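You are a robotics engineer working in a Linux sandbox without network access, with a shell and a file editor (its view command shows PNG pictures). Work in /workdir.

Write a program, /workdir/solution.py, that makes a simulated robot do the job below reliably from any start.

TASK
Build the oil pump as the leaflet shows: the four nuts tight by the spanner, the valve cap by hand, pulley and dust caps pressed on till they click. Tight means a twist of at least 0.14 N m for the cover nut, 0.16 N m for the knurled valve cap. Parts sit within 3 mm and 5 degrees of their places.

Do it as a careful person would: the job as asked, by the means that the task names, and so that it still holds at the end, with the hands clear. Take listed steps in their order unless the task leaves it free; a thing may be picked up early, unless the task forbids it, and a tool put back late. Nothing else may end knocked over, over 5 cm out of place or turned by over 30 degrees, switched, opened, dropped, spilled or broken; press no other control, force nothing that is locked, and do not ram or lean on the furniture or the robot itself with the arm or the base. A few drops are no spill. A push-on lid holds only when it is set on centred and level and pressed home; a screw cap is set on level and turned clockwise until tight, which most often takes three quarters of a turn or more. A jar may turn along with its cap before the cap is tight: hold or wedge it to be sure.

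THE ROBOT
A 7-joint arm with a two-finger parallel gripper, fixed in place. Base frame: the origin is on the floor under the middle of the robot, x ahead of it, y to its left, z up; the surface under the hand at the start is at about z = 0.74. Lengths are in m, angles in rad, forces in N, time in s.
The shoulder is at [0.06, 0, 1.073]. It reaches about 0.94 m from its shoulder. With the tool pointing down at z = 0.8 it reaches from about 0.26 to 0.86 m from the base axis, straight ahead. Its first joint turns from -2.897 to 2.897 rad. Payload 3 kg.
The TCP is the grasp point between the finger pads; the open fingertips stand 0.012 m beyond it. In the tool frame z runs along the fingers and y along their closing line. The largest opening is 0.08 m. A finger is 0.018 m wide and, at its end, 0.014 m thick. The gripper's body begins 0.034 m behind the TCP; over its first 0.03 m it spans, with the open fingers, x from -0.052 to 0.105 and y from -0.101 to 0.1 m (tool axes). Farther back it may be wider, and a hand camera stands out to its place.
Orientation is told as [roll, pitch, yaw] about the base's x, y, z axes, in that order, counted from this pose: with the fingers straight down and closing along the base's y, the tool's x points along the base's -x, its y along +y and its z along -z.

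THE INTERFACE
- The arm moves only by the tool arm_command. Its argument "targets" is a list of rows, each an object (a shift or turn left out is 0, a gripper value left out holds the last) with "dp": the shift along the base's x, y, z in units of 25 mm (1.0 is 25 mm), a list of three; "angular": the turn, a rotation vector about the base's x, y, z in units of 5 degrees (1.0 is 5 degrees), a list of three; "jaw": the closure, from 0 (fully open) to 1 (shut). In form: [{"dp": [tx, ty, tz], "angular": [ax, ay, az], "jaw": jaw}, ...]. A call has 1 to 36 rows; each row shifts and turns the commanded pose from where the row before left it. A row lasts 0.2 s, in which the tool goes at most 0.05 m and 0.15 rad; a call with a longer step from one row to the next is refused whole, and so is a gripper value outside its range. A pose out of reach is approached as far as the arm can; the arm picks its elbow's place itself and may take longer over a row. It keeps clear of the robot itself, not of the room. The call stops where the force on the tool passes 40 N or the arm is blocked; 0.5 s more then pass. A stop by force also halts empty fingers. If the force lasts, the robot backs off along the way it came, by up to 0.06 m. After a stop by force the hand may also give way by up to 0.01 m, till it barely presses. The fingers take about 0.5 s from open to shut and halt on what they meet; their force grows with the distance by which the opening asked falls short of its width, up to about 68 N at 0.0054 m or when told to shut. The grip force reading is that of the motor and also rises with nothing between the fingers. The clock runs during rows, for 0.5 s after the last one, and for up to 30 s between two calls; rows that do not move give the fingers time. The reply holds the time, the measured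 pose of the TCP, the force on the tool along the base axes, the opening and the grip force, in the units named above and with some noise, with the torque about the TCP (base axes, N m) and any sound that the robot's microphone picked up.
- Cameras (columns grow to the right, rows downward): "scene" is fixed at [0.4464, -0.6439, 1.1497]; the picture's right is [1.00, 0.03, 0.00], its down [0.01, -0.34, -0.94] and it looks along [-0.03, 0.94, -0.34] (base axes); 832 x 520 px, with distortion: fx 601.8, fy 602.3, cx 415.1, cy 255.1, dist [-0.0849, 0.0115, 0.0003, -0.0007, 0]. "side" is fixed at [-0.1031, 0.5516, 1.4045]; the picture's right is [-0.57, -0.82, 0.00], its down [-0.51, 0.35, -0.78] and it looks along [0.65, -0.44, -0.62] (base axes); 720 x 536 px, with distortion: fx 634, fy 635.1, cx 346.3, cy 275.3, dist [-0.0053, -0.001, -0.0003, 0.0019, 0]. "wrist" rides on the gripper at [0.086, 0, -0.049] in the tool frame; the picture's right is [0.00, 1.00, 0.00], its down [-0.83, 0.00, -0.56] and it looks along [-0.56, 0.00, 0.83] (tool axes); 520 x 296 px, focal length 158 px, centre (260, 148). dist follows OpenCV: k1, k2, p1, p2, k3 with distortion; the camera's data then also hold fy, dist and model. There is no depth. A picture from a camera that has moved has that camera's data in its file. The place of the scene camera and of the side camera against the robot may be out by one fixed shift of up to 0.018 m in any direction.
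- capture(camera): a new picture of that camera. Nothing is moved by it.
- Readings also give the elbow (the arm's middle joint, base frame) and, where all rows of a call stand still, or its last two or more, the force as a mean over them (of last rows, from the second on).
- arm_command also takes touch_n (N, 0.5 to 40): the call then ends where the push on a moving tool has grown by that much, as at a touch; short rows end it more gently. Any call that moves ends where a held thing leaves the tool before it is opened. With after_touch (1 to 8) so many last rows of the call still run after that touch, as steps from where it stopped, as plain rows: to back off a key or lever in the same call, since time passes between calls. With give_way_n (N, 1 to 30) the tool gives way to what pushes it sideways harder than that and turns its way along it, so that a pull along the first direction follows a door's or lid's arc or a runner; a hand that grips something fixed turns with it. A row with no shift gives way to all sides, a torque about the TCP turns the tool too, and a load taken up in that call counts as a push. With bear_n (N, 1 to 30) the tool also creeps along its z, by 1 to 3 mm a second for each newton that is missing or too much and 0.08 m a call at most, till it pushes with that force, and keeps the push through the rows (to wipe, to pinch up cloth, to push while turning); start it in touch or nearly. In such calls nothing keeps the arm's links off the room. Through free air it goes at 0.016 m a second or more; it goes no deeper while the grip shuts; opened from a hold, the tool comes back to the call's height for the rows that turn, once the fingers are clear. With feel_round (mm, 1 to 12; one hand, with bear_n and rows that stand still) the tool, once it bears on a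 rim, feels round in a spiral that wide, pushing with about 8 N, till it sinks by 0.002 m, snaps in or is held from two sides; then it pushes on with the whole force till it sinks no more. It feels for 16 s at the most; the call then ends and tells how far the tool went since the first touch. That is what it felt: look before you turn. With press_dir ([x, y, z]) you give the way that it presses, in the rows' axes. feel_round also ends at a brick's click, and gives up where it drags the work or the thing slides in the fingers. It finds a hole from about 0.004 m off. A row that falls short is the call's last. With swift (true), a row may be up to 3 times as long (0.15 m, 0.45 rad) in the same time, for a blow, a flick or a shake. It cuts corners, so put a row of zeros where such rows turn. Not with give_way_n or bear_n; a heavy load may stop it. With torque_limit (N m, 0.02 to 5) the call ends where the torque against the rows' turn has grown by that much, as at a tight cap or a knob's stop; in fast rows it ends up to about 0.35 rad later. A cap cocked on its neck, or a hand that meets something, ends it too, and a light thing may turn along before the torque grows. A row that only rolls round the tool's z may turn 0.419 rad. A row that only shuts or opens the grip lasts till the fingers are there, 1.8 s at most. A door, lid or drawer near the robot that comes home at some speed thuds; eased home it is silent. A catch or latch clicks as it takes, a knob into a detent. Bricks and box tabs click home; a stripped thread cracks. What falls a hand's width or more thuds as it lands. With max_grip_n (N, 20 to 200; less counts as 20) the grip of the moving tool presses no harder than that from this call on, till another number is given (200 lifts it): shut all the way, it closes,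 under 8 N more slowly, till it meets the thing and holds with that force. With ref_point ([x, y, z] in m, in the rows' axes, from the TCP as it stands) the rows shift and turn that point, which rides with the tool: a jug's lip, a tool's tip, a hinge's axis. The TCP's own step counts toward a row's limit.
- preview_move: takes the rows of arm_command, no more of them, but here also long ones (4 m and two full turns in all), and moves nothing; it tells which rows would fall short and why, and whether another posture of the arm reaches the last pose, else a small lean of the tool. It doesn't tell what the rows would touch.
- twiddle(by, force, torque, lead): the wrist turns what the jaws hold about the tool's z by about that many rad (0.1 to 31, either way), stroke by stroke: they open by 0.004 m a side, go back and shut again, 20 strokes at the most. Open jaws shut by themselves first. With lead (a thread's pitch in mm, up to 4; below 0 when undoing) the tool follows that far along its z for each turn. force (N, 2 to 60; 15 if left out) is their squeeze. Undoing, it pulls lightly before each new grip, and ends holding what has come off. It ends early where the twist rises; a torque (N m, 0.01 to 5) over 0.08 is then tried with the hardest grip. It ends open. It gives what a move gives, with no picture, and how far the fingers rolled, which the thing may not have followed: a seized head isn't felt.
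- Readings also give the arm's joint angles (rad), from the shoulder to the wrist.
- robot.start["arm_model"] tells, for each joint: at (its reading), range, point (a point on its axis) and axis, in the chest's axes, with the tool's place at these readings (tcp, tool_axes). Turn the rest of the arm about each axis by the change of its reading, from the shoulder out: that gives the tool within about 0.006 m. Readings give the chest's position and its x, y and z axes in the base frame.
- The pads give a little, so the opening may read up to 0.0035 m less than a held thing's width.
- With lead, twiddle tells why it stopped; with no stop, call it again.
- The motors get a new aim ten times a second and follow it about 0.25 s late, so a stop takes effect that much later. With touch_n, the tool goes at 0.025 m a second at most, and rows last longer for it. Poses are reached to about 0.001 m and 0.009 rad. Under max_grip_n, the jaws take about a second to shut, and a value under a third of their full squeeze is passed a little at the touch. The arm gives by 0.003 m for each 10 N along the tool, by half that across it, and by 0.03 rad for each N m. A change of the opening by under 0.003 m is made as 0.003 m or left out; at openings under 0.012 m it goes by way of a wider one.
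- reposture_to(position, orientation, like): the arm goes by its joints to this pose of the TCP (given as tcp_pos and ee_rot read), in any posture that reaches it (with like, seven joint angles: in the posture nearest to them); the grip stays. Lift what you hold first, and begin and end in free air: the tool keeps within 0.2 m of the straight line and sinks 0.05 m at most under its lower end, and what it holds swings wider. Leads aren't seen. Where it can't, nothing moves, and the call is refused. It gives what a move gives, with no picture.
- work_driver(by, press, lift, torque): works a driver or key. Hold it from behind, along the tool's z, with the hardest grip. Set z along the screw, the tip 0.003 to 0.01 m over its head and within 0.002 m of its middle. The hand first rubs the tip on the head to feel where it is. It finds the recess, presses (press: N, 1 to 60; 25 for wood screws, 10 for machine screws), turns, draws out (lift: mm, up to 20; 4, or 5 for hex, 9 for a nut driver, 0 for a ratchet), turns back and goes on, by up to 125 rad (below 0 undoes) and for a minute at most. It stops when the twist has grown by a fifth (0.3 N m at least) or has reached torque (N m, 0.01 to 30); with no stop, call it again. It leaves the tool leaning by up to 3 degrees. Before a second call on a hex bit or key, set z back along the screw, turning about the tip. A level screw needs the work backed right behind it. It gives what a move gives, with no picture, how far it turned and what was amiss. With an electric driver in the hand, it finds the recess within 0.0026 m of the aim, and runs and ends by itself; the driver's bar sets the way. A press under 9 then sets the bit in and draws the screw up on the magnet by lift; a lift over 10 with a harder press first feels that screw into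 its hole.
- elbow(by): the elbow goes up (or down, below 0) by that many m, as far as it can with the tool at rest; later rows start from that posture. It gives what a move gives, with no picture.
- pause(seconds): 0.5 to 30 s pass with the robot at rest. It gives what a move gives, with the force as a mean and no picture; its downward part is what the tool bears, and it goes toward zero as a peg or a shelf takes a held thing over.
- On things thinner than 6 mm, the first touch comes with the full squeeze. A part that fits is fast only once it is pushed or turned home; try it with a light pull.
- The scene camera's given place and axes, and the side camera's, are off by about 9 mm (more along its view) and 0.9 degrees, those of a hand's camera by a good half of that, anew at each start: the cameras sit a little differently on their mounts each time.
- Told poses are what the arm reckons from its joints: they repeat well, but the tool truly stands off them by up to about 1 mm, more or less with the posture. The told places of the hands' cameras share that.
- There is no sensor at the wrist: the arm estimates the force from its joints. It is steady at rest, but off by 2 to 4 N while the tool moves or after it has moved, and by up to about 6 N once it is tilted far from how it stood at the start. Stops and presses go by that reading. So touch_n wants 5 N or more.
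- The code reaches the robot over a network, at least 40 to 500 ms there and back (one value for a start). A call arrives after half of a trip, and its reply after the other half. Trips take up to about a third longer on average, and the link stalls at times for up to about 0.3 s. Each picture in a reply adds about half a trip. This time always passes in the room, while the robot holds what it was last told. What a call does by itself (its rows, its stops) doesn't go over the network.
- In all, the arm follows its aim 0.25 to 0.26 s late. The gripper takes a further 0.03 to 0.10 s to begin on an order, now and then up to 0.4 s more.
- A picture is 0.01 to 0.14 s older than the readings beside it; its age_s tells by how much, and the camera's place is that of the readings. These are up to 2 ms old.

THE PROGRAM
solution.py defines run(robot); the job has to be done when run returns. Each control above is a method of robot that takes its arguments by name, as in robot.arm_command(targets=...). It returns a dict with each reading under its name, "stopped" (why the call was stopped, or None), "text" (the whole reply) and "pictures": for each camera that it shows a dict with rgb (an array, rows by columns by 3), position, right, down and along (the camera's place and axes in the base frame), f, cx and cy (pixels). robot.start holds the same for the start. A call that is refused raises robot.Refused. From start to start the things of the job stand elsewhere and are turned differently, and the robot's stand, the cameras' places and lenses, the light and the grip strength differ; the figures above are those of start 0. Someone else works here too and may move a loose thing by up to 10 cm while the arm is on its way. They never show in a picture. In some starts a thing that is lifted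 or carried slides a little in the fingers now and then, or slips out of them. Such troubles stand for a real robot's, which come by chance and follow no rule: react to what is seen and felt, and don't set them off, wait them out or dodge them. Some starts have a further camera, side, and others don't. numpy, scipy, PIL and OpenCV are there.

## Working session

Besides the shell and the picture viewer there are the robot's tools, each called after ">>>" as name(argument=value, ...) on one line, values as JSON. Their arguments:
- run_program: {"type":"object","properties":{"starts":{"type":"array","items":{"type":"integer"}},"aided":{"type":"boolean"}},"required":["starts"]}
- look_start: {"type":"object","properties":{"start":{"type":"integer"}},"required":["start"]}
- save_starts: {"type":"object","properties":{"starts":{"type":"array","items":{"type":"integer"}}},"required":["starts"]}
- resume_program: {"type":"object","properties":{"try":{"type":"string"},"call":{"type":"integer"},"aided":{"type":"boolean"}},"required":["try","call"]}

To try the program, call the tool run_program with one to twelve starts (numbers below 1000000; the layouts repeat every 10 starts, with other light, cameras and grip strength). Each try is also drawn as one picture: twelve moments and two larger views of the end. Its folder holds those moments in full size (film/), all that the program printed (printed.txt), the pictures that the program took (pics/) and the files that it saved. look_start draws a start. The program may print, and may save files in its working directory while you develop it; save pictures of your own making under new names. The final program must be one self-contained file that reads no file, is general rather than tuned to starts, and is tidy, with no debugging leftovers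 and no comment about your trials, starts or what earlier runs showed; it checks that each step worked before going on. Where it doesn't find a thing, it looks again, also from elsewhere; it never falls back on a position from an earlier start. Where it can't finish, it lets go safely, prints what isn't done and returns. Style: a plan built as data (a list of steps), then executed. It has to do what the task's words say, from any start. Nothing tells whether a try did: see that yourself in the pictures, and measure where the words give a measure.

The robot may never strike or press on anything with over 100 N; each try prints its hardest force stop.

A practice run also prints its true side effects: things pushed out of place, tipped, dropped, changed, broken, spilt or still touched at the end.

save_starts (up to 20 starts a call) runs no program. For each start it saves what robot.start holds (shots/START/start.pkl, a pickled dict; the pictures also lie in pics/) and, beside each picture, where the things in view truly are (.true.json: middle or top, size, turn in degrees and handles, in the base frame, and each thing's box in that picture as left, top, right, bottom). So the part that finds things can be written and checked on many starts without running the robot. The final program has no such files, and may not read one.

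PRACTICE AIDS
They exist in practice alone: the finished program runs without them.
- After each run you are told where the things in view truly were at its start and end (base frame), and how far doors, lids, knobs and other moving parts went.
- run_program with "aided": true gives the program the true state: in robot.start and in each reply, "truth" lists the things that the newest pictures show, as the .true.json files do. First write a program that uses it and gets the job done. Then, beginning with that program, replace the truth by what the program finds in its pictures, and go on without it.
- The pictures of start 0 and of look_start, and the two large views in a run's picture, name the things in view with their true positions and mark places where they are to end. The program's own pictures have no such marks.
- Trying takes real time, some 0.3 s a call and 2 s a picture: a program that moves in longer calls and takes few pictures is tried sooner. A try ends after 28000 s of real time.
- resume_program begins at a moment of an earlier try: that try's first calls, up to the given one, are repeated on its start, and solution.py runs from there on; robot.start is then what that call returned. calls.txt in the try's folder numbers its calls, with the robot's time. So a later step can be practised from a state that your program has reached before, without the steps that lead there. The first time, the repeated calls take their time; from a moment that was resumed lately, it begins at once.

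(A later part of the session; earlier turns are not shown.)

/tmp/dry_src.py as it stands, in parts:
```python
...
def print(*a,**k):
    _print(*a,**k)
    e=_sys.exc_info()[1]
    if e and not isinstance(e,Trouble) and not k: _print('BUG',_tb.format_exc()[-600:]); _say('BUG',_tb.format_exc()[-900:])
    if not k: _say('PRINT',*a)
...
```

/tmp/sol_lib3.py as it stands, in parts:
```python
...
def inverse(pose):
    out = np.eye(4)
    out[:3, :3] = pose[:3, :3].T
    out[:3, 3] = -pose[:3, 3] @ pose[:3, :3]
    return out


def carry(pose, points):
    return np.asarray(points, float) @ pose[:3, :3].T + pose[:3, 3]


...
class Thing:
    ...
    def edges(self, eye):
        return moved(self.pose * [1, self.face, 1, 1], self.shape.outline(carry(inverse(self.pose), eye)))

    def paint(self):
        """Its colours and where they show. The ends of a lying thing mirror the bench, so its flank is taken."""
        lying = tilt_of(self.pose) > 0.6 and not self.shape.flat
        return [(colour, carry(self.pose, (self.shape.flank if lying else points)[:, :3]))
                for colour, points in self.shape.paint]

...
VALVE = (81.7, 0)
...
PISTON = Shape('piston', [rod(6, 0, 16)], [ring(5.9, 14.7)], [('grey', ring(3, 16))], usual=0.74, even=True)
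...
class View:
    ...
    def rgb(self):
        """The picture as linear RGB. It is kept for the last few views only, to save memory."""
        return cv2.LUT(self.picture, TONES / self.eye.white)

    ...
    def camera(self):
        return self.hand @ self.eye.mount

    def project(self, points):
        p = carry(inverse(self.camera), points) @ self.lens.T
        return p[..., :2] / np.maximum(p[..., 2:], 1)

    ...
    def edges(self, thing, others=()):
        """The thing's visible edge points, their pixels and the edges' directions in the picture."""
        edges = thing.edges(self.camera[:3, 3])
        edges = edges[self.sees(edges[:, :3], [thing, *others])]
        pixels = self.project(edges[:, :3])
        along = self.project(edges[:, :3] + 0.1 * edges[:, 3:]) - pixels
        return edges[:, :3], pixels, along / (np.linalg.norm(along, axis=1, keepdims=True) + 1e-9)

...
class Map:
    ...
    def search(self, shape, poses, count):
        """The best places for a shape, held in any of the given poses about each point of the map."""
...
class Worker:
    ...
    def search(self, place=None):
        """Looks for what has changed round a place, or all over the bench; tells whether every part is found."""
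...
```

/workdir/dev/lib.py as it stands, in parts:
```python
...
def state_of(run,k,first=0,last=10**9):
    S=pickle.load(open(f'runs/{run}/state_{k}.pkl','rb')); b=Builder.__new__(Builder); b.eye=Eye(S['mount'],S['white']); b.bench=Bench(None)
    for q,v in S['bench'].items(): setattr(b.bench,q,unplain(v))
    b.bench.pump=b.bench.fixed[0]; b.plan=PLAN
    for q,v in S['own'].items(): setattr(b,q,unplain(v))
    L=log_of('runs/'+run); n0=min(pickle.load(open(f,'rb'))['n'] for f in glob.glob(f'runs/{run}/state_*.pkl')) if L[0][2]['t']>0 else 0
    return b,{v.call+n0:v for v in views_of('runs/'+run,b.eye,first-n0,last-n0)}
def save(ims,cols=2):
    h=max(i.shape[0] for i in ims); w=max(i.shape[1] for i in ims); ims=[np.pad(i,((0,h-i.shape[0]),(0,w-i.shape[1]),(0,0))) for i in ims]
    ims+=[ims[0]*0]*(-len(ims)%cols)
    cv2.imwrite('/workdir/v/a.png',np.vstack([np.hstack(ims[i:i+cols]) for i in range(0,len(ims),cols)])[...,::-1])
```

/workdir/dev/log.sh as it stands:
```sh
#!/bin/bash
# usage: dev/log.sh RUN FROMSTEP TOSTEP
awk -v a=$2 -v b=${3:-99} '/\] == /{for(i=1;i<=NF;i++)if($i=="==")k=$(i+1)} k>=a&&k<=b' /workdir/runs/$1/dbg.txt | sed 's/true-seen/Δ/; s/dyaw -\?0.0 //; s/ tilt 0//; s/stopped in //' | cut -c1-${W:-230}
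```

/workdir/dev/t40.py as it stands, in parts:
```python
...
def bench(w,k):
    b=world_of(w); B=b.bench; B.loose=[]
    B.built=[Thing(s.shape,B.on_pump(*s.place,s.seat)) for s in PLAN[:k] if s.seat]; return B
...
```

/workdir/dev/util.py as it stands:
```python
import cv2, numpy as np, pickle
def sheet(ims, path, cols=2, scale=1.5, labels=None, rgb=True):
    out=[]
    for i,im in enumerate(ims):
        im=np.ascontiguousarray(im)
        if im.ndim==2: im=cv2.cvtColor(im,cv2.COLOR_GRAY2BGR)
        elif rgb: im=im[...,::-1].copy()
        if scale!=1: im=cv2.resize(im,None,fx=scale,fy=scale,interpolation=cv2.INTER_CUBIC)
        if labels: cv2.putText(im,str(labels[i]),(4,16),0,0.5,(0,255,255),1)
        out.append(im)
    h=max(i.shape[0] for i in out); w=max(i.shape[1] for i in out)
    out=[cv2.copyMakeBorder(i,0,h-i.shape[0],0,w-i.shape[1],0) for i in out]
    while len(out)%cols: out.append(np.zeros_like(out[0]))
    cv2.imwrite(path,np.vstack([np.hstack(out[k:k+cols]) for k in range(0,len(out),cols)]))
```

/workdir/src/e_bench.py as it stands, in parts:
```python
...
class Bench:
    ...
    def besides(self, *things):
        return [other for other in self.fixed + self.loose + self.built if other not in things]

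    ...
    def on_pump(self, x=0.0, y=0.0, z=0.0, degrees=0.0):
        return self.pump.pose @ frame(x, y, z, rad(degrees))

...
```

```bash
cd /workdir && W=170 dev/log.sh 058_start524 21 23 | head -70; echo ------; W=170 dev/log.sh 058_start529 21 23 | head -60
```

```text
[837 t1246] == 21 set in the piston (81.7, 0) cpu 387 real 2108
[847 t1257] visit piston 1 (-55.2,74.4,0.0|45.1) 1.21 
[847 t1257] grasp (-55.2,74.4,22.6|-89.9|0.0,-12.0) -> (81.7,0.0,68.1|150.0|0.0,-12.0)
[855 t1270] took (-54.9,74.0,0.0|45.1) 0.98  hand (-55.1,73.8,38.7|-89.7|-0.2,-12.1) hold (-5.1,0.0,-22.5|135.0|8.5,-8.5) w10.0
[856 t1274]    stop:  thud  z123.5 [0.3, 1.3, 2.1] w18.1
[857 t1275] INJECTED drop of piston row 16 of 23 thud
[857 t1275] PRINT set in the piston: the part has slipped out of the fingers
[876 t1293] candidates piston []
[876 t1293] searched (65.6,9.5,99.4|-60.7|-0.1,0.4) missing [('piston', [])] last ('spanner', '(354.1,-1.8,24.0|81.0)', np.float64(1.07)) cpu 394
[880 t1303] seated True (81.7,0.0,20.0|-60.7) 1.16 
[880 t1303] == 22 set in the spring (81.7, 0) cpu 394 real 2175
[890 t1313] visit spring 1 (15.7,162.9,0.0|0.0) 0.72 
[890 t1313] grasp (15.7,162.9,27.0|90.0) -> (81.7,0.0,67.0|150.0)
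[897 t1322] took (16.0,162.8,0.0|0.0) 0.73  hand (16.2,162.7,41.8|89.8) hold (-1.0,0.0,-27.7|-90.0) w10.5
[900 t1329] lowered True (81.6,0.4,40.3|60.2) [1.2 2.5 1.6]
[906 t1335] seated True (81.7,0.0,36.0|60.2) 0.46 
[906 t1335] == 23 screw on the valve cap (81.7, 0) cpu 394 real 2208
[916 t1345] visit valve cap 1 (280.9,73.5,14.0|0.0) 1.00 
[916 t1345] grasp (280.9,73.5,29.0|135.0) -> (81.7,0.0,65.5|-165.0)
[926 t1358] took (280.7,73.5,14.0|0.0) 0.96  hand (281.0,73.5,45.0|135.3|-0.2,0.1) hold (0.1,0.0,-14.6|-135.0) w25.9
[928 t1361] INJECTED drop of valve cap row 8 of 14 None
[928 t1361] PRINT screw on the valve cap: the part has slipped out of the fingers
[947 t1380] candidates valve cap [('(181.7,52.9,13.3|116.2|0.0,89.8)', np.float64(0.84))]
[953 t1401] visit valve cap 3 (181.2,52.7,13.3|113.2|-0.0,90.0) 0.85 
[953 t1401] searched (101.9,7.9,72.4|54.2) missing [] last ('valve cap', '(181.2,52.7,13.3|113.2|-0.0,90.0)', np.float64(0.85)) cpu 412
[967 t1416] visit valve cap 3 (181.0,52.9,13.3|111.8|-0.0,90.0) 0.79 
[967 t1416] grasp None
[977 t1434] took (180.9,52.9,13.7|111.8|-0.0,90.0) 0.78  hand (173.3,64.9,38.3|-70.9|15.4,-19.3) hold (10.6,0.0,-14.3|-165.0|18.1,67.6) w25.7
[981 t1443] put down (112.6,-129.0,0.0|75.3) hand (110.4,-133.7,45.8|-119.7|0.0,54.9)
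[987 t1452] visit valve cap 3 (114.3,-126.7,0.0|45.1) 1.20 
[987 t1452] grasp (114.3,-126.7,15.0|150.1) -> (81.7,0.0,65.5|-165.0)
[995 t1463] took (114.3,-126.7,0.0|45.1) 1.17  hand (114.6,-126.8,30.6|150.0) hold (0.3,0.0,-14.7|-105.0) w25.7
[998 t1470]    stop: row 13: touch   z65.6 [-0.9, 1.9, 1.4] w25.7
[1000 t1473]    stop: row 4: touch   z65.4 [-1.0, 0.7, -0.1] w25.7
[1003 t1476] window [211. 148.]
[1058 t1576]    stop: row 8: the torque grew by the amount asked   z63.0 [0.8, 2.0, 2.4] w25.4
[1060 t1578] wound True
[1064 t1584] seated True (81.7,0.0,46.0|83.0) 1.30 
------
[728 t1101] == 21 set in the piston (81.7, 0) cpu 312 real 1846
[738 t1112] visit piston 1 (36.2,66.4,0.0|-0.0) 1.16 
[738 t1112] grasp (36.2,66.4,23.5|-90.0|-0.0,-22.0) -> (81.7,0.0,69.0|165.0|0.0,-22.0)
[746 t1124] took (36.0,66.3,0.0|-0.0) 0.92  hand (36.2,66.4,38.7|-90.0|-0.0,-22.2) hold (-9.0,0.0,-21.6|90.0|22.0,-0.0) w10.4
[748 t1129] INJECTED drop of piston row 14 of 21 None
[748 t1129] PRINT set in the piston: the part has slipped out of the fingers
[767 t1149] candidates piston [('(147.6,194.4,5.2|-37.2|-0.1,90.9)', np.float64(0.43)), ('(157.4,190.1,0.4|-131.0|2.0,24.3)', np.float64(0.25)), ('(145.9,187.5,11.8|-39.8
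[773 t1163] visit piston 3 (151.7,194.2,1.3|-43.6|-1.4,24.0) 0.54 
[779 t1172] visit piston 3 (160.8,185.2,5.9|129.9|-0.0,90.0) 0.43 
[785 t1179] visit piston 3 (152.0,191.3,8.2|-15.8|9.1,20.5) 0.53 
[791 t1187] visit piston 3 (152.6,181.3,16.0|140.2|4.8,17.0) 0.30 
[791 t1187] searched (75.6,8.7,76.0|-91.1|0.1,-0.3) missing [('piston', [])] last ('spanner', '(348.7,4.1,24.0|87.9)', np.float64(1.01)) cpu 326
[795 t1194] seated True (81.7,0.0,20.0|-91.1) 0.66 
[795 t1194] == 22 set in the spring (81.7, 0) cpu 326 real 1963
[805 t1203] visit spring 1 (101.1,94.5,0.0|-0.0) 1.13 
[805 t1203] grasp (101.1,94.5,27.0|105.0) -> (81.7,0.0,67.0|165.0)
[813 t1212] took (101.0,94.5,0.0|-0.0) 1.04  hand (100.9,94.2,42.6|105.0) hold (-0.1,0.0,-26.7|-105.0) w10.8
[816 t1218] lowered True (81.9,-0.1,40.0|60.2) [-0.9 -0.7 -1.9]
[822 t1225] seated True (81.7,0.0,36.0|60.2) 0.47 
[822 t1225] == 23 screw on the valve cap (81.7, 0) cpu 327 real 1988
[832 t1236] visit valve cap 1 (267.1,69.7,14.0|-0.0) 1.02 
[832 t1236] grasp (267.1,69.7,29.0|135.0) -> (81.7,0.0,65.5|-165.0)
[839 t1245] took (267.1,69.6,14.0|-0.0) 1.07  hand (267.1,69.1,44.6|135.0) hold (-0.6,0.0,-15.7|-135.0) w25.6
[841 t1249] INJECTED drop of valve cap row 10 of 15 None
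[841 t1249] PRINT screw on the valve cap: the part has slipped out of the fingers
[860 t1270] candidates valve cap [('(117.7,16.2,7.8|-0.1|4.8,32.8)', np.float64(0.98)), ('(131.9,16.0,14.5|-177.3|0.2,89.9)', np.float64(0.55))]
[866 t1291] visit valve cap 3 (124.4,16.3,0.0|90.0) 0.85 
[866 t1291] searched (81.8,0.1,77.5|60.0|-0.4,-0.0) missing [] last ('valve cap', '(124.4,16.3,0.0|90.0)', np.float64(0.85)) cpu 346
[876 t1303] visit valve cap 1 (124.8,16.3,0.0|90.0) 0.84 
[876 t1303] grasp (124.8,16.3,15.0|180.0) -> (81.7,0.0,65.5|-165.0)
[884 t1314] took (124.6,16.4,0.0|90.0) 0.70  hand (124.7,16.0,31.3|180.0) hold (0.6,0.0,-15.4|-90.0) w25.6
[888 t1322]    stop: row 12: touch   z67.3 [-1.1, -0.2, -2.5] w25.6
[895 t1335]    stop: row 13: touch   z67.2 [-1.5, 0.5, -1.8] w25.6
[903 t1364]    stop: row 12: touch   z67.2 [-2.4, -0.5, -2.0] w25.6
[910 t1391] PRINT screw on the valve cap: the valve cap does not take the thread
[914 t1398] put down (113.6,-126.9,0.0|104.9) hand (114.1,-126.9,36.7|-165.1)
[928 t1413] visit valve cap 3 (103.8,-133.0,9.5|46.7|-9.3,130.8) 0.45 
[928 t1413] PRINT the valve cap has left its place
[946 t1433] candidates valve cap [('(100.7,-134.3,0.0|-0.0)', np.float64(1.22)), ('(91.5,-152.2,11.5|42.0|-8.3,31.3)', np.float64(0.25)), ('(284.0,75.0,9.5|88.6|-2.0,46.4
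[952 t1452] visit valve cap 3 (100.9,-134.1,0.0|90.0) 1.31 
[952 t1452] searched (103.8,-133.0,9.5|46.7|-9.3,130.8) missing [] last ('valve cap', '(100.9,-134.1,0.0|90.0)', np.float64(1.31)) cpu 364
[954 t1454] visit valve cap 1 (100.8,-134.0,0.0|90.0) 1.40 
[954 t1454] grasp (100.8,-134.0,15.0|165.0) -> (81.7,0.0,65.5|-165.0)
[961 t1463] took (100.9,-134.1,0.0|90.0) 1.32  hand (101.1,-134.8,30.8|165.2) hold (-0.2,0.0,-15.1|-75.0) w26.0
[965 t1471]    stop: row 12: touch   z65.4 [-0.5, 0.3, -1.4] w26.0
[967 t1474]    stop: row 4: touch   z65.2 [-3.3, -1.2, -2.7] w26.0
[970 t1477] window [210. 150.]
[1028 t1576]    stop: row 3: the torque grew by the amount asked   z63.6 [-2.1, -1.2, -0.4] w26.0
[1030 t1578] wound True
[1034 t1583] seated True (81.7,0.0,46.0|105.0) 1.31 
```

```bash
cd /workdir && cat dev/rec.py | head -120; grep -n "PISTON\|SPRING" src/b_shapes.py
```

```text
# ---- dev recorder
cv2.setNumThreads(1)
import resource as _rs, pickle as _pk, time as _tm, traceback as _tb, sys as _sys
_T0=_tm.time(); _RESUME=None; _UNTIL=999
_dbg=open('dbg.txt','w',buffering=1)
def _say(*a): print(f'[{_rec.n} t{_rec.t:.0f}]',*a,file=_dbg)
_print=print
def print(*a,**k):
    _print(*a,**k)
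    e=_sys.exc_info()[1]
    if e and not isinstance(e,Trouble) and not k: _print('BUG',_tb.format_exc()[-600:]); _say('BUG',_tb.format_exc()[-900:])
    if not k: _say('PRINT',*a)
class _Rec:
    def __init__(s, robot):
        s._r=robot; s.start=robot.start; s.Refused=robot.Refused; s.f=open('rec.pkl','wb'); s.add(('start',{},s._slim(robot.start))); s.n=0; s.t=0; s.truth=[]
    def add(s,x): _pk.dump(x,s.f); s.f.flush()
    def _slim(s,r):
        d={k:v for k,v in r.items() if k not in('pictures','arm_model')}
        p=(r.get('pictures') or {}).get('wrist')
        if p: d['png']=cv2.imencode('.png',p['rgb'])[1]; d['lens']={k:p[k] for k in('f','cx','cy')}
        return d
    def __getattr__(s,name):
        f=getattr(s._r,name)
        def g(**k):
            r=f(**k); s.add((name,k,s._slim(r))); s.n+=1; s.t=r.get('t',s.t)
            if name=='capture': s.truth=r.get('truth') or []
            if r.get('stopped') or r.get('heard') or any(q.startswith('out of') for q in r):
                _say('   stop:',(r.get('stopped') or '').replace('the force on the tool changed by as much as was asked','touch').split('; the comm')[0][:150],r.get('heard') or '',[q for q in r if q.startswith('out of')] or '','z%.1f'%(r['tcp_pos'][2]*1000-740),r['contact_force'],'w%.1f'%(r['gripper_width']*1000))
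            return r
        return g
def _f(T):
    w=Rotation.from_matrix((frame(yaw=-yaw_of(T))@T)[:3,:3]).as_rotvec(degrees=True)
    return f'({T[0,3]:.1f},{T[1,3]:.1f},{T[2,3]:.1f}|{np.degrees(yaw_of(T)):.1f}'+(f'|{w[0]:.1f},{w[1]:.1f})' if abs(w).max()>.2 else ')')
def _true(t):
    L=[u for u in _rec.truth if t.shape.name.split()[0] in u['name'] and t.shape.name.split()[-1] in u['name']]
    if not L: return ''
    u=min(L,key=lambda u:np.linalg.norm(np.array(u['centre'])*1000-t.middle))
    return f"true-seen {(np.array(u['centre'])*1000-t.middle).round(1).tolist()} dyaw {np.degrees(wrap(rad(u['yaw'])-yaw_of(t.pose),t.shape.period or 1e-9)):.1f} tilt {u['tilt']}"
def _wrap(cls,name,after):
    f=getattr(cls,name)
    def g(s,*a,**k):
        r=None
        try:
            r=f(s,*a,**k); return r
        finally:
            try: after(s,r,*a,**k)
            except Exception as e: _say('dbg',name,repr(e))
    setattr(cls,name,g)
_P=lambda s,T:_f(inverse(s.bench.pump.pose)@T)
_SH={v.name:v for v in list(globals().values()) if isinstance(v,Shape)}
class _Pk(_pk.Pickler):
    def persistent_id(s,o):
        if isinstance(o,Shape): return o.name
    def reducer_override(s,o):
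        return NotImplemented
def _plain(o):
    if isinstance(o,Thing): return ('Thing',o.shape.name,o.pose,o.score,o.askew,o.face)
    if isinstance(o,list): return [_plain(x) for x in o]
    return o
def _unplain(o):
    if isinstance(o,tuple) and o and isinstance(o[0],str) and o[0]=='Thing': return Thing(_SH[o[1]],*o[2:])
    if isinstance(o,list): return [_unplain(x) for x in o]
    return o
def _state(b):
    return dict(mount=b.eye.mount,white=b.eye.white,aim=b.arm.aim,bench={k:_plain(v) for k,v in vars(b.bench).items()},
                own={k:_plain(v) for k,v in vars(b).items() if k not in('robot','arm','eye','bench','plan','bench_views','pump_views')})
_carry=carry_out; _k=[0]
def carry_out(b,step):
    k=_k[0]; _k[0]+=1
    if _RESUME:
        S=_pk.load(open(_RESUME,'rb'))
        if k<S['k']: return True
        if k==S['k']:
            b.eye.mount=S['mount']; b.eye.white=S['white']; b.arm.aim=S['aim']; b.bench=Bench(None); _rec.n=S['n']
            for q,v in S['bench'].items(): setattr(b.bench,q,_unplain(v))
            b.bench.pump=b.bench.fixed[0]
            for q,v in S['own'].items(): setattr(b,q,_unplain(v))
    if k>=_UNTIL: raise SystemExit
    if b.bench: _pk.dump(dict(_state(b),k=k,n=_rec.n),open(f'state_{k}.pkl','wb'))
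    _say(f'== {k} {step.name} {step.place} cpu {_tm.process_time():.0f} real {_tm.time()-_T0:.0f}')
    return _carry(b,step)
_run=run
def run(robot):
    global _rec
    _rec=_Rec(robot); t0=_tm.time()
    try: _run(_rec)
    except SystemExit: pass
    except Exception: print(_tb.format_exc()[-700:])
    finally: _say('end real',round(_tm.time()-t0),'MB',_rs.getrusage(0).ru_maxrss//1000)
_wrap(Worker,'look_round',lambda s,r,*a:_say('pump',_f(s.bench.pump.pose),'mount',(s.eye.mount-MOUNT)[:3,3].round(1),'missing',[q.name for q in s.missing()],'worst',min((round(t.score,2),t.shape.name) for t in s.bench.loose),'askew',[t.shape.name for t in s.bench.loose if t.askew]))
_wrap(Worker,'search',lambda s,r,*a:_say('searched',a and _P(s,a[0]),'missing',[(q.name,_truths(s,q)) for q in s.missing()],'last',s.bench.loose and (s.bench.loose[-1].shape.name,_P(s,s.bench.loose[-1].pose),round(s.bench.loose[-1].score,2)),f'cpu {_tm.process_time():.0f}'))
def _truths(s,q):
    return [(carry(inverse(s.bench.pump.pose),np.array(u['centre'])*1000).round().tolist(),u['tilt']) for u in _rec.truth if q.name.split()[0] in u['name'] and q.name.split()[-1] in u['name']]
_wrap(Bench,'candidates',lambda s,r,v,sh:_say('candidates',sh.name,[(_f(inverse(s.pump.pose)@t.pose),round(t.score,2)) for t in r]))
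_wrap(Worker,'inspect',lambda s,r,t:_say('visit',t.shape.name+' FLIPPED'*(t.face<0),len(r or []),_P(s,t.pose),f'{t.score:.2f}',_true(t)))
_wrap(Worker,'take',lambda s,r,t,*a:_say('took',_P(s,t.pose),f'{t.score:.2f}',_true(t),'hand',_P(s,s.arm.pose),'hold',_f(s.hold),f'w{s.arm.width:.1f}'))
def _truehand(s,t):
    L=[u for u in _rec.truth if t.shape.name.split()[0] in u['name'] and t.shape.name.split()[-1] in u['name']]
    if not L: return ''
    u=min(L,key=lambda u:np.linalg.norm(np.array(u['centre'])*1000-t.middle)); e=Thing(t.shape,s.arm.pose@s.hold)
    return f"TRUE in hand {(s.arm.pose[:3,:3].T@(np.array(u['centre'])*1000-e.middle)).round(1).tolist()} dyaw {np.degrees(wrap(rad(u['yaw'])-yaw_of(e.pose),t.shape.period or 1e-9)):.1f} tilt {u['tilt']}"
_bf=best_fit; _seen=[None]
def _best_fit(*a,**k):
    _seen[0]=_bf(*a,**k); return _seen[0]
best_fit=_best_fit
def _hs(s,r):
    r=_seen[0]
    if not s.held.shape.flat: return
    e=Thing(r.shape,s.arm.pose@s.hold); R=s.arm.pose[:3,:3].T
    _say('hold seen',(R@(r.middle-e.middle)).round(1).tolist(),np.degrees(R@turn_between(e.pose,r.pose)).round(1).tolist(),f'{r.score:.2f}',_truehand(s,r),f'w{s.arm.width:.1f}',_f(s.hold) if r.shape is SPANNER else '')
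_wrap(Worker,'check_hold',_hs)
_wrap(Builder,'sight_nut',lambda s,r,*a:_say('nut',_P(s,_seen[0].pose),f'{_seen[0].score:.2f}',_true(_seen[0])))
_wrap(Builder,'lower',lambda s,r,*a,**k:_say('lowered',r,_P(s,s.arm.pose@s.hold),s.arm.force))
_wrap(Builder,'seated',lambda s,r,st,t:_say('seated',r,_P(s,t.pose),f'{t.score:.2f}',_true(t)))
_wrap(Builder,'window',lambda s,r,*a:_say('window',np.degrees(np.array(r)-yaw_of(s.bench.pump.pose)).round()))
_wrap(Builder,'wind',lambda s,r,*a,**k:_say('wound',r))
_wrap(Builder,'choose_corner',lambda s,r,*a:_say('corner',_P(s,r[0]),np.degrees(r[1]).round(),_true(a[0])))
_wrap(Builder,'twist_on',lambda s,r,*a:_dbg.write(f'{r:.2f} '))
229:PISTON = Shape('piston', [rod(6, 0, 16)], [ring(5.9, 14.7)], [('grey', ring(3, 16))], usual=0.74, even=True)
230:SPRING = Shape('spring', [rod(6, 0, 23)], [ring(5.8, 22), ring(3.5, 22.7)], [('green', ring(4.7, 23))],
```

```bash
cd /workdir && for r in runs/057_start1* runs/055_start*; do echo -n "$r: "; W=200 dev/log.sh $(basename $r) 21 22 | grep -E "seated|lowered" | sed 's/\[[0-9 t]*\] //; s/(81[^)]*)//' | tr '\n' ' '; echo; done; grep -h "seated" runs/057_start1*/dbg.txt | awk '{print $4,$5,$6}' | sed 's/|.*)//' | sort | awk '{k=$1" "$2; a[k]=a[k]" "$3} END{for(k in a) print k, a[k]}' | cut -c1-150 | sort | head -50
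```

```text
runs/057_start100: lowered True  [0.6 0.9 3.1] seated True  0.80  lowered True  [ 0.7 -1.1  1. ] seated True  1.24  
runs/057_start101: lowered True  [-0.1  0.6 -0.4] seated True  0.89  lowered True (82.1,-0.1,40.0|0.1|0.3,0.2) [-0.4  1.1 -1. ] seated True  1.23  
runs/057_start102: lowered True (82.1,0.3,45.7|14.8|-0.1,0.4) [-0.1 -0.2  1.9] seated True  0.91  lowered True  [-0.9  0.5  1. ] seated True  1.18  
runs/057_start103: lowered True (82.0,0.2,45.6|-14.9) [0.3 0.9 1.4] seated True  0.74  lowered True  [-0.5  1.6  1.7] seated True  1.23  
runs/057_start104: lowered True  [0.2 0.7 2.2] seated True  1.02  lowered True  [-0.5  1.1  2. ] seated True  1.11  
runs/057_start105: lowered True  [-1.4  0.3  0.5] seated True  0.98  lowered True (82.0,-0.0,39.6|-30.3|0.3,0.1) [-1.   0.   1.3] seated True  1.23  
runs/057_start106: lowered True  [0.3 1.3 0.6] seated True  0.84  lowered True  [1.4 0.8 1.3] seated True  1.13  
runs/057_start107: lowered True  [-0.1 -1.4  1.2] seated True  0.64  lowered True  [-0.3 -1.  -0.2] seated True  1.19  
runs/057_start108: lowered True  [ 1.4 -0.8  4.3] seated True  0.59  lowered True  [ 1.2 -1.2  1.7] seated True  1.24  
runs/057_start109: lowered True  [ 1.   0.2 -2. ] seated True  0.89  lowered True (82.3,-0.0,40.3|60.0|-0.1,-0.3) [ 0.2 -2.1  1.2] seated True  1.17  
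runs/057_start110: lowered True  [-0.7  0.9  0.5] seated True  0.86  lowered True  [-0.2 -0.4 -0.5] seated True  0.90  
runs/057_start111: lowered True  [1.9 1.5 1.3] seated True  0.94  lowered True  [0.4 1.1 1.6] seated True  1.27  
runs/055_start70: lowered True  [1.4 0.4 3. ] seated True  0.99  lowered True  [ 1.2 -0.5  2.1] seated True  1.22  
runs/055_start71: lowered True  [1.3 1.5 0.1] seated True  0.56  lowered True  [-0.2  2.2  0.6] seated True  1.22  
runs/055_start72: 
runs/055_start73: lowered True  [1.2 1.3 1.4] seated True  0.92  lowered True (82.0,0.2,40.4|60.2) [0.5 1.5 0.4] seated True  1.07  
runs/055_start74: lowered True  [0.5 1.1 3.5] seated True  0.79  lowered True  [0.  0.6 2.3] seated True  1.21  
runs/055_start75: lowered True  [-2.   1.4 -0.2] seated True  0.98  lowered True  [-0.7  1.8  1. ] seated True  1.21  
runs/055_start76: lowered True  [ 1.2 -1.7  2.9] seated True  0.84  lowered True  [ 0.3 -1.6  1.1] seated True  1.14  
runs/055_start77: lowered True (82.2,0.1,45.7|29.8) [-1.2 -0.5 -0.9] seated True  0.72  lowered True (82.1,0.2,39.8|-90.1) [-1.5  0.  -0.6] seated True  1.22  
runs/055_start78: lowered True  [-0.5  0.7  0.9] seated True  1.08  lowered True  [-2.5 -0.1  0.5] seated True  1.22  
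runs/055_start79: lowered True (82.1,0.1,44.7|-105.0|-0.0,0.3) [ 1.9  0.7 -1.8] seated True  0.91  lowered True  [0.3 0.  0.2] seated True  1.20  
True (-15.0,-0.0,22.0  1.08 1.11 1.11
True (-15.0,-0.0,27.0  1.25 1.30 1.30
True (-15.0,-0.0,80.0  1.10 1.11 1.17
True (-15.0,-0.0,90.0  0.99 1.01 1.05
True (-15.0,0.0,22.0  0.97 1.03 1.04 1.09 1.11 1.11 1.12 1.12 1.12
True (-15.0,0.0,27.0  1.15 1.19 1.21 1.24 1.26 1.27 1.29 1.33 1.39
True (-15.0,0.0,80.0  1.02 1.04 1.09 1.10 1.13 1.13 1.13 1.14 1.15
True (-15.0,0.0,90.0  1.02 1.03 1.04 1.04 1.05 1.06 1.06 1.07 1.08
True (-22.0,-50.2,29.0  1.01 1.02 1.03 1.04 1.04 1.04 1.05 1.05 1.05 1.05 1.06 1.06
True (-42.0,-0.0,28.0  0.52 0.67 0.76 0.79 0.81
True (-42.0,-19.0,74.3  1.05 1.07 1.10 1.10 1.12 1.13 1.14 1.14 1.14 1.15 1.17 1.19
True (-42.0,0.0,28.0  0.65 0.69 0.70 0.75 0.87 0.93 0.94
True (-42.0,19.0,74.3  1.03 1.07 1.09 1.09 1.10 1.12 1.13 1.13 1.14 1.15 1.16 1.16
True (0.0,0.0,40.0  0.81 0.84 0.87 0.87 0.88 0.88 0.90 0.90 0.90 0.91 0.91 0.92
True (0.0,0.0,60.0  0.85 0.87 0.88 0.89 0.89 0.89 0.91 0.91 0.94 0.94 0.94 0.96
True (0.0,0.0,62.0  0.98 0.99 0.99 1.00 1.01 1.01 1.02 1.02 1.02 1.03 1.04 1.04
True (15.0,-0.0,22.0  1.13 1.13
True (15.0,-0.0,27.0  1.16 1.22
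True (15.0,0.0,22.0  1.00 1.00 1.06 1.07 1.09 1.09 1.09 1.11 1.11 1.13
True (15.0,0.0,27.0  0.97 1.03 1.07 1.09 1.09 1.12 1.15 1.15 1.18 1.20
True (22.0,-50.2,29.0  1.03 1.03 1.03 1.04 1.04 1.04 1.04 1.05 1.05 1.05 1.05 1.05
True (42.0,-19.0,74.3  1.09 1.11 1.11 1.12 1.12 1.12 1.15 1.16 1.18 1.18 1.19 1.20
True (42.0,0.0,28.0  0.50 0.57 0.64 0.67 0.67 0.75 0.75 0.86 0.90 0.92 0.95 1.05
True (42.0,19.0,74.3  1.06 1.07 1.08 1.08 1.11 1.12 1.12 1.13 1.13 1.14 1.15 1.18
True (81.7,-0.0,20.0  0.80 0.94
True (81.7,-0.0,36.0  1.24 1.27
True (81.7,-0.0,46.0  1.32 1.34
True (81.7,0.0,20.0  0.59 0.64 0.74 0.84 0.86 0.89 0.89 0.91 0.98 1.02
True (81.7,0.0,36.0  0.90 1.11 1.13 1.17 1.18 1.19 1.23 1.23 1.23 1.24
True (81.7,0.0,46.0  1.21 1.25 1.28 1.29 1.29 1.29 1.30 1.30 1.30 1.32
```

```bash
cd /workdir && W=120 dev/log.sh 057_start100 21 22; W=120 dev/log.sh 057_start101 21 22; sed -n 200,249p src/b_shapes.py
```

```text
[1118 t1616] == 21 set in the piston (81.7, 0) cpu 54 real 2075
[1128 t1628] visit piston 1 (-93.9,-126.5,0.0|0.0) 1.10 
[1128 t1628] grasp (-93.9,-126.5,21.0|180.0) -> (81.7,-0.0,66.5|150.0)
[1135 t1636] took (-93.9,-126.2,0.0|0.0) 1.04  hand (-93.7,-126.6,36.9|-179.7) hold (0.4,0.0,-21.2|-180.0) w10.3
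[1138 t1644] lowered True (81.5,-0.2,45.5|-30.3) [0.6 0.9 3.1]
[1144 t1650] seated True (81.7,-0.0,20.0|-30.3) 0.80 
[1144 t1650] == 22 set in the spring (81.7, 0) cpu 55 real 2097
[1154 t1660] visit spring 1 (284.5,25.5,14.0|0.0) 1.29 
[1154 t1660] grasp (284.5,25.5,41.0|120.0) -> (81.7,-0.0,67.0|150.0)
[1162 t1670] took (285.0,26.0,14.0|0.0) 1.07  hand (284.8,25.9,57.0|119.8) hold (-0.2,0.0,-26.9|-120.0) w10.3
[1167 t1679] lowered True (81.1,0.1,40.1|30.1|-0.0,0.3) [ 0.7 -1.1  1. ]
[1173 t1686] seated True (81.7,-0.0,36.0|30.1) 1.24 
[1084 t1601] == 21 set in the piston (81.7, 0) cpu 55 real 2094
[1094 t1613] visit piston 1 (56.2,-122.2,0.0|-0.0) 1.16 
[1094 t1613] grasp (56.2,-122.2,21.0|150.0) -> (81.7,0.0,66.5|165.0)
[1101 t1622] took (55.6,-122.0,0.0|-0.0) 1.02  hand (55.6,-121.8,36.9|150.2) hold (-0.1,0.0,-20.8|-150.0) w10.4
[1106 t1630] lowered True (81.8,-0.1,45.8|15.2) [-0.1  0.6 -0.4]
[1112 t1637] seated True (81.7,0.0,20.0|15.2) 0.89 
[1112 t1637] == 22 set in the spring (81.7, 0) cpu 56 real 2116
[1122 t1647] visit spring 1 (86.6,-128.7,0.0|-0.0) 1.28 
[1122 t1647] grasp (86.6,-128.7,27.0|165.0) -> (81.7,0.0,67.0|165.0)
[1130 t1657] took (86.1,-129.0,0.0|-0.0) 0.90  hand (86.1,-129.1,43.0|165.2) hold (-0.1,0.0,-27.2|-165.0) w10.4
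[1135 t1666] lowered True (82.1,-0.1,40.0|0.1|0.3,0.2) [-0.4  1.1 -1. ]
[1141 t1672] seated True (81.7,0.0,36.0|0.1) 1.23 
PUMP = Shape(
    'pump',
    [box(14, -10, 0, 10, 100, 62, 6), box(0, 0, 10, 40, 54, 29, 8), box(0, -45, 10, 22, 37.8, 17),
     box(62, 0, 10, 32, 12, 10), rod(14.9, 10, 45.5, *VALVE), rod(9.5, 45.5, 53, *VALVE)]
    + [rod(4, 40, 83, *p) for p in STUDS] + [rod(9.5, 22, 29, *p) for p in PORTS] + [rod(6, 29, 38, *p) for p in PORTS]
    + [rod(7.5, 10, 16, x, y) for x in (-74, 102) for y in (-60, 40)],
    [rectangle(100, 62, 8, 10, 14, -10, 8), rectangle(54, 29.1, 9, 40), ring(6.65, 53, *VALVE), ring(9.4, 53, *VALVE),
     line((-37, -61.8), (37, -61.8), 22)] + [line((x, -61), (x, -33), 22) for x in (-37.8, 37.8)]
    + [ring(9.1, 40, x) for x in (-15, 15)] + [ring(4.05, 40, x) for x in (-42, 42)]
    + [ring(3.75, 38, *p) for p in PORTS] + [ring(2.95, 83, *p) for p in STUDS],
    [('blue', rectangle(7, 9, 0, 22, 0, -48)), ('grey', rectangle(30, 19, 0, 40, spacing=15))], 2 * np.pi, 0.75,
    holes=[rod(6.7, 20, 99, *VALVE), rod(9.2, 22, 99, -15), rod(9.2, 22, 99, 15)])
WIDE_BOARD = board('wide board', 115, 160)
NARROW_BOARD = board('narrow board', 100, 160)
LEAFLET = Shape('leaflet', [box(0, 40, 0, 300, 600, 40)], [line((-200, 0), (200, 0), 0, 12)],
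                [('paper', line((-200, 6), (200, 6), 0, 40))], 2 * np.pi)
BUSH = Shape('bush', [rod(9, 0, 18)], [ring(9, 16.9), ring(6.5, 17.3)], [('bronze', ring(7.7, 18))], even=True)
DOWEL = Shape('dowel', [rod(4, 0, 42)], [ring(3.9, 41)], [('grey', ring(1.5, 42))], usual=0.73, perch=-10, even=True)
CHAMBER = Shape('chamber', [box(0, 0, 0, 20, 54, 29, 8)], flange(20) + pocket(20) + [rectangle(54.2, 29.2, 9, 0.3)],
                [('grey', rectangle(30, 24, 22, 20))], np.pi, holes=[box(0, 0, -9, 99, 32, 12, 12)])
LONG_GEAR = gear('long gear', 78, 5, prone=104.5)
SHORT_GEAR = gear('short gear', 46, 6, even=True)
GASKET = Shape('gasket', [box(0, 0, 0, 2, 54, 29, 8)], flange(1.7) + pocket(1.7),
               [('copper', rectangle(30, 24, 22, 2))], np.pi, perch=12, holes=CHAMBER.holes)
COVER = Shape('cover', [box(0, 0, 0, 12, 54, 29, 8), rod(14, 12, 21, -15), rod(11.7, 12, 17.5, 15)],
              flange(12) + [rectangle(54.2, 29.2, 9, 0.3), ring(14, 21, -15), ring(11.3, 21, -15), ring(11.7, 16, 15)],
              [('blue', np.vstack([rectangle(30, 24, 22, 12), rectangle(53, 28, 9, 6, spacing=12)]))], 2 * np.pi)
NUT = Shape('nut', [rod(7.2, 0, 11)], [around(line((6.5, -3), (6.5, 3), 10.6, 2), 6), ring(4, 11)],
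            [('grey', ring(5.4, 11))], rad(60), 0.72, even=True)
PISTON = Shape('piston', [rod(6, 0, 16)], [ring(5.9, 14.7)], [('grey', ring(3, 16))], usual=0.74, even=True)
SPRING = Shape('spring', [rod(6, 0, 23)], [ring(5.8, 22), ring(3.5, 22.7)], [('green', ring(4.7, 23))],
               usual=0.72, even=True)
VALVE_CAP = Shape('valve cap', [rod(13.4, 0, 17)], [ring(12.2, 17), ring(13.2, 13.5)], [('brass', ring(8, 17))],
                  usual=0.68, mouth=9.8)
SEAL = Shape('seal', [rod(11, 0, 10)], [ring(11, 9.2), ring(6.4, 9.5)], [('black', ring(8.7, 10))],
             usual=0.7, even=True)
PULLEY = Shape('pulley', [rod(22, 0, 16)], [ring(22, 15.6), ring(5.1, 16)], [('grey', ring(14, 16))])
DUST_CAP = Shape('dust cap', [rod(9, 0, 14.5)], [ring(9, 13.8)], [('red', ring(5, 14.5))], usual=0.9, mouth=6.2)

# The spanner's origin is under the middle of its shank, its open jaw at +x.
JAWS = {face: frame(62.85, 2.45 * face, 4, rad(15) * face) for face in (1, -1)}
SPANNER = Shape(
    'spanner', [box(-14, 0, 2, 6, 66, 6.5), rod(10.3, 0, 8.7, -88), rod(14.9, 1.5, 6.5, 61.3, 2)],
    [ring(7.24, 8.7, -88), ring(10.24, 8.7, -88, arc=(45, 315)),
     ring(14.85, 6.5, 61.3, 1.98, (55, 140)), ring(14.85, 6.5, 61.3, 1.98, (-135, -25))]
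    + [line((-74, s * 5.9), (44, s * 7.1), 5) for s in (-1, 1)]
    + [moved(JAWS[1], line((-3, s * 6.8), (9, s * 6.8), 2.5, 2)) for s in (-1, 1)],
    [('grey', line((-70, 0), (50, 0), 6, 10))], 2 * np.pi, perch=10, faces=(1, -1))
```

```bash
cd /workdir && cat > dev/t80.py <<'E'
from lib import *
ims=[]
for run,k,c in (('058_start524',21,880),('058_start529',21,795),('057_start100',21,1144),('057_start101',21,1112)):
    b,V=state_of(run,k,c-6,c)
    t=Thing(PISTON,b.bench.on_pump(*VALVE,20))
    for n in sorted(V)[-2:]:
        v=V[n]; uv=v.project(carry(t.pose,[0,0,30]))
        im=cv2.getRectSubPix(v.picture,(64,64),(float(uv[0]),float(uv[1]))); im=cv2.resize(im,None,fx=5,fy=5,interpolation=cv2.INTER_CUBIC)
        P,u,_=v.edges(t,b.bench.besides())
        for q in (u-uv+32)*5: cv2.circle(im,(int(q[0]),int(q[1])),1,(255,0,255),-1)
        ims.append(im); print(run,n,len(u),carry(inverse(t.pose),v.camera[:3,3]))
save(ims,4)
E
cd dev && cd .. && python3 dev/t80.py
```

```text
058_start524 878 16 [  2.11  -2.59 115.21]
058_start524 880 3 [ 19.35 -61.8  121.33]
058_start529 793 16 [  0.61  -1.94 127.71]
058_start529 795 6 [ 24.62 -57.64 144.65]
057_start100 1142 16 [ -4.9    3.55 119.53]
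057_start100 1144 6 [  3.18 -56.52 137.37]
057_start101 1110 16 [  6.52  -0.75 125.96]
057_start101 1112 5 [ 30.91 -56.64 144.27]
```

View /workdir/v/a.png

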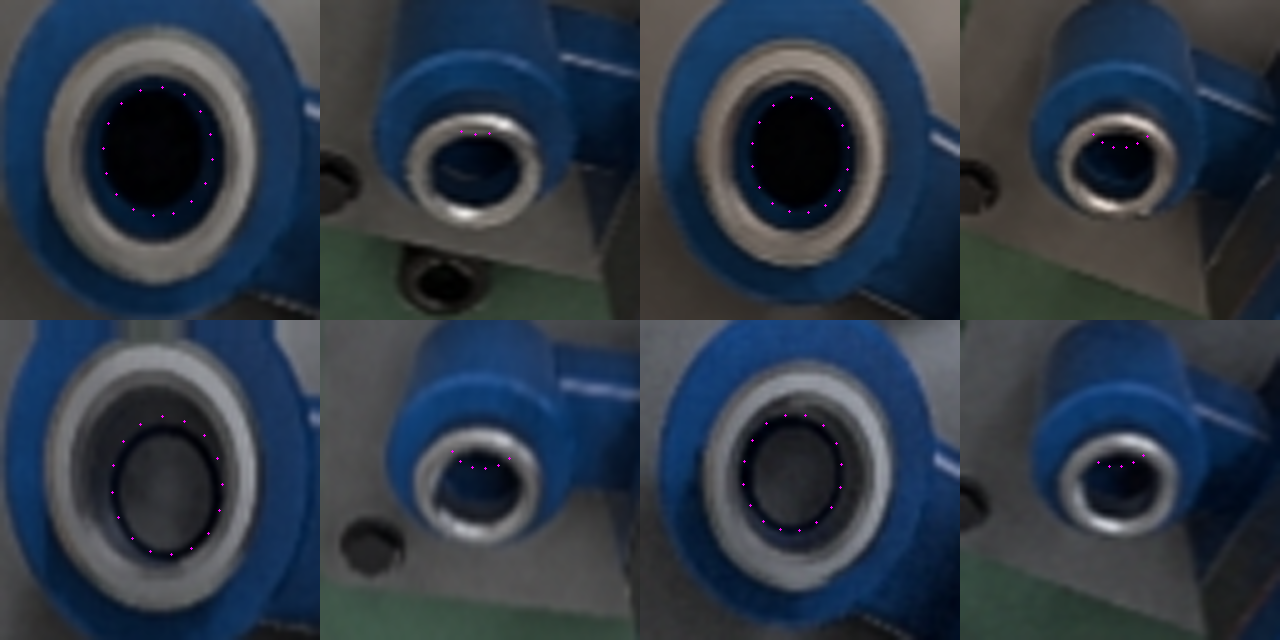

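```bash
cd /workdir && cat > dev/t81.py <<'E'
from lib import *
import re
from multiprocessing import Pool
def one(run):
    try:
        txt=open(f'runs/{run}/dbg.txt').read()
        m=re.search(r'\[(\d+) t\d+\] seated True \(8\d\.\d,-?0\.\d,20\.0',txt)
        if not m: return ''
        c=int(m.group(1)); b,V=state_of(run,21,c-6,c)
        t=Thing(PISTON,b.bench.on_pump(*VALVE,20)); v=V[sorted(V)[-2]]
        def lg(v,t):
            u,w=v.project(t.paint()[0][1]).round().astype(int).T
            g=np.log(v.rgb[w,u]+.01); return np.median(g@np.array([[1,0,0],[-1,-1,1],[0,1,0]]),0)
        out=f'{run} bore {lg(v,t)}'
        m=list(re.finditer(r'\[(\d+) t\d+\] visit piston 1',txt))[-1]; c=int(m.group(1)); b,V=state_of(run,21,c-1,c)
        p=next(q for q in b.bench.loose if q.shape is PISTON)
        return out+f' bench {lg(V[c],p)}'
    except Exception as e: return f'{run} {e!r}'
runs=sorted(os.path.basename(r) for p in('053','055','057','058') for r in glob.glob(f'runs/{p}_*'))
with Pool(4) as P:
    for r in P.imap(one,runs):
        if r: print(r)
E
time python3 dev/t81.py
```

```text
053_start60 bore [-0.02  0.16 -2.78] bench [-0.    0.02 -0.65]
053_start61 bore [-0.03  0.13 -2.89] bench [-0.01  0.02 -0.46]
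053_start62 bore [-0.07  0.06 -2.29] bench [-0.02  0.01 -0.64]
053_start63 bore [-0.02  0.1  -2.94] bench [-0.    0.01 -0.71]
053_start64 bore [-0.09  0.16 -2.58] bench [-0.    0.07 -0.42]
053_start65 bore [-0.02  0.13 -3.01] bench [-0.    0.03 -0.67]
053_start67 bore [-0.05  0.12 -2.68] bench [-0.66 -0.42 -1.32]
053_start68 bore [-0.05  0.1  -2.57] bench [-0.01  0.04 -0.49]
053_start69 bore [-0.03  0.1  -2.81] bench [ 0.   -0.   -0.87]
055_start70 bore [-0.03  0.09 -2.7 ] bench [-0.01  0.02 -0.61]
055_start71 bore [-0.05  0.07 -2.48] bench [-0.05  0.03 -0.35]
055_start73 bore [-0.05  0.16 -2.88] bench [-0.    0.02 -1.06]
055_start74 bore [-0.05  0.11 -2.6 ] bench [-0.01  0.05 -0.49]
055_start75 bore [-0.04  0.12 -2.59] bench [ 0.    0.04 -0.77]
055_start76 bore [-0.05  0.08 -2.74] bench [-0.02  0.02 -0.66]
055_start77 bore [-0.06  0.1  -2.39] bench [-0.01 -0.01 -0.99]
055_start78 bore [-0.03  0.07 -2.38] bench [-0.02  0.04 -0.63]
055_start79 bore [-0.06  0.12 -2.6 ] bench [-0.    0.01 -0.83]
057_start100 bore [-0.05  0.11 -2.6 ] bench [-0.02  0.04 -0.55]
057_start101 bore [-0.03  0.14 -2.99] bench [-0.02  0.04 -0.46]
057_start102 bore [-0.06  0.12 -2.81] bench [-0.02  0.02 -0.56]
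057_start103 bore [-0.05  0.1  -2.55] bench [-0.    0.03 -0.98]
057_start104 bore [-0.02  0.1  -2.55] bench [-0.02  0.04 -0.65]
057_start105 bore [-0.05  0.1  -2.96] bench [ 0.    0.04 -0.62]
057_start106 bore [-0.07  0.1  -2.69] bench [-0.    0.05 -0.74]
057_start107 bore [-0.03  0.17 -2.57] bench [ 0.01  0.02 -1.  ]
057_start108 bore [-0.06  0.09 -2.66] bench [-0.02  0.03 -0.53]
057_start109 bore [-0.07  0.04 -2.67] bench [-0.01  0.02 -0.84]
057_start110 bore [-0.02  0.12 -2.87] bench [-0.02  0.02 -0.68]
057_start111 bore [-0.03  0.12 -2.52] bench [-0.    0.05 -0.29]
058_start520 bore [-0.04  0.12 -2.91] bench [-0.59 -0.35 -0.31]
058_start522 bore [-0.07  0.13 -2.83] bench [-0.    0.   -0.99]
058_start523 bore [-0.06  0.15 -2.55] bench [-0.62 -0.35 -0.08]
058_start524 bore [-0.    0.02 -4.6 ] bench [-0.01  0.04 -0.89]
058_start526 bore [-0.04  0.13 -2.73] bench [-0.    0.02 -0.86]
058_start528 bore [-0.04  0.14 -2.81] bench [-0.03  0.03 -0.13]
058_start529 bore [-0.    0.02 -4.6 ] bench [-0.01  0.01 -1.03]
real	0m5.777s
user	0m5.415s
sys	0m2.523s
```

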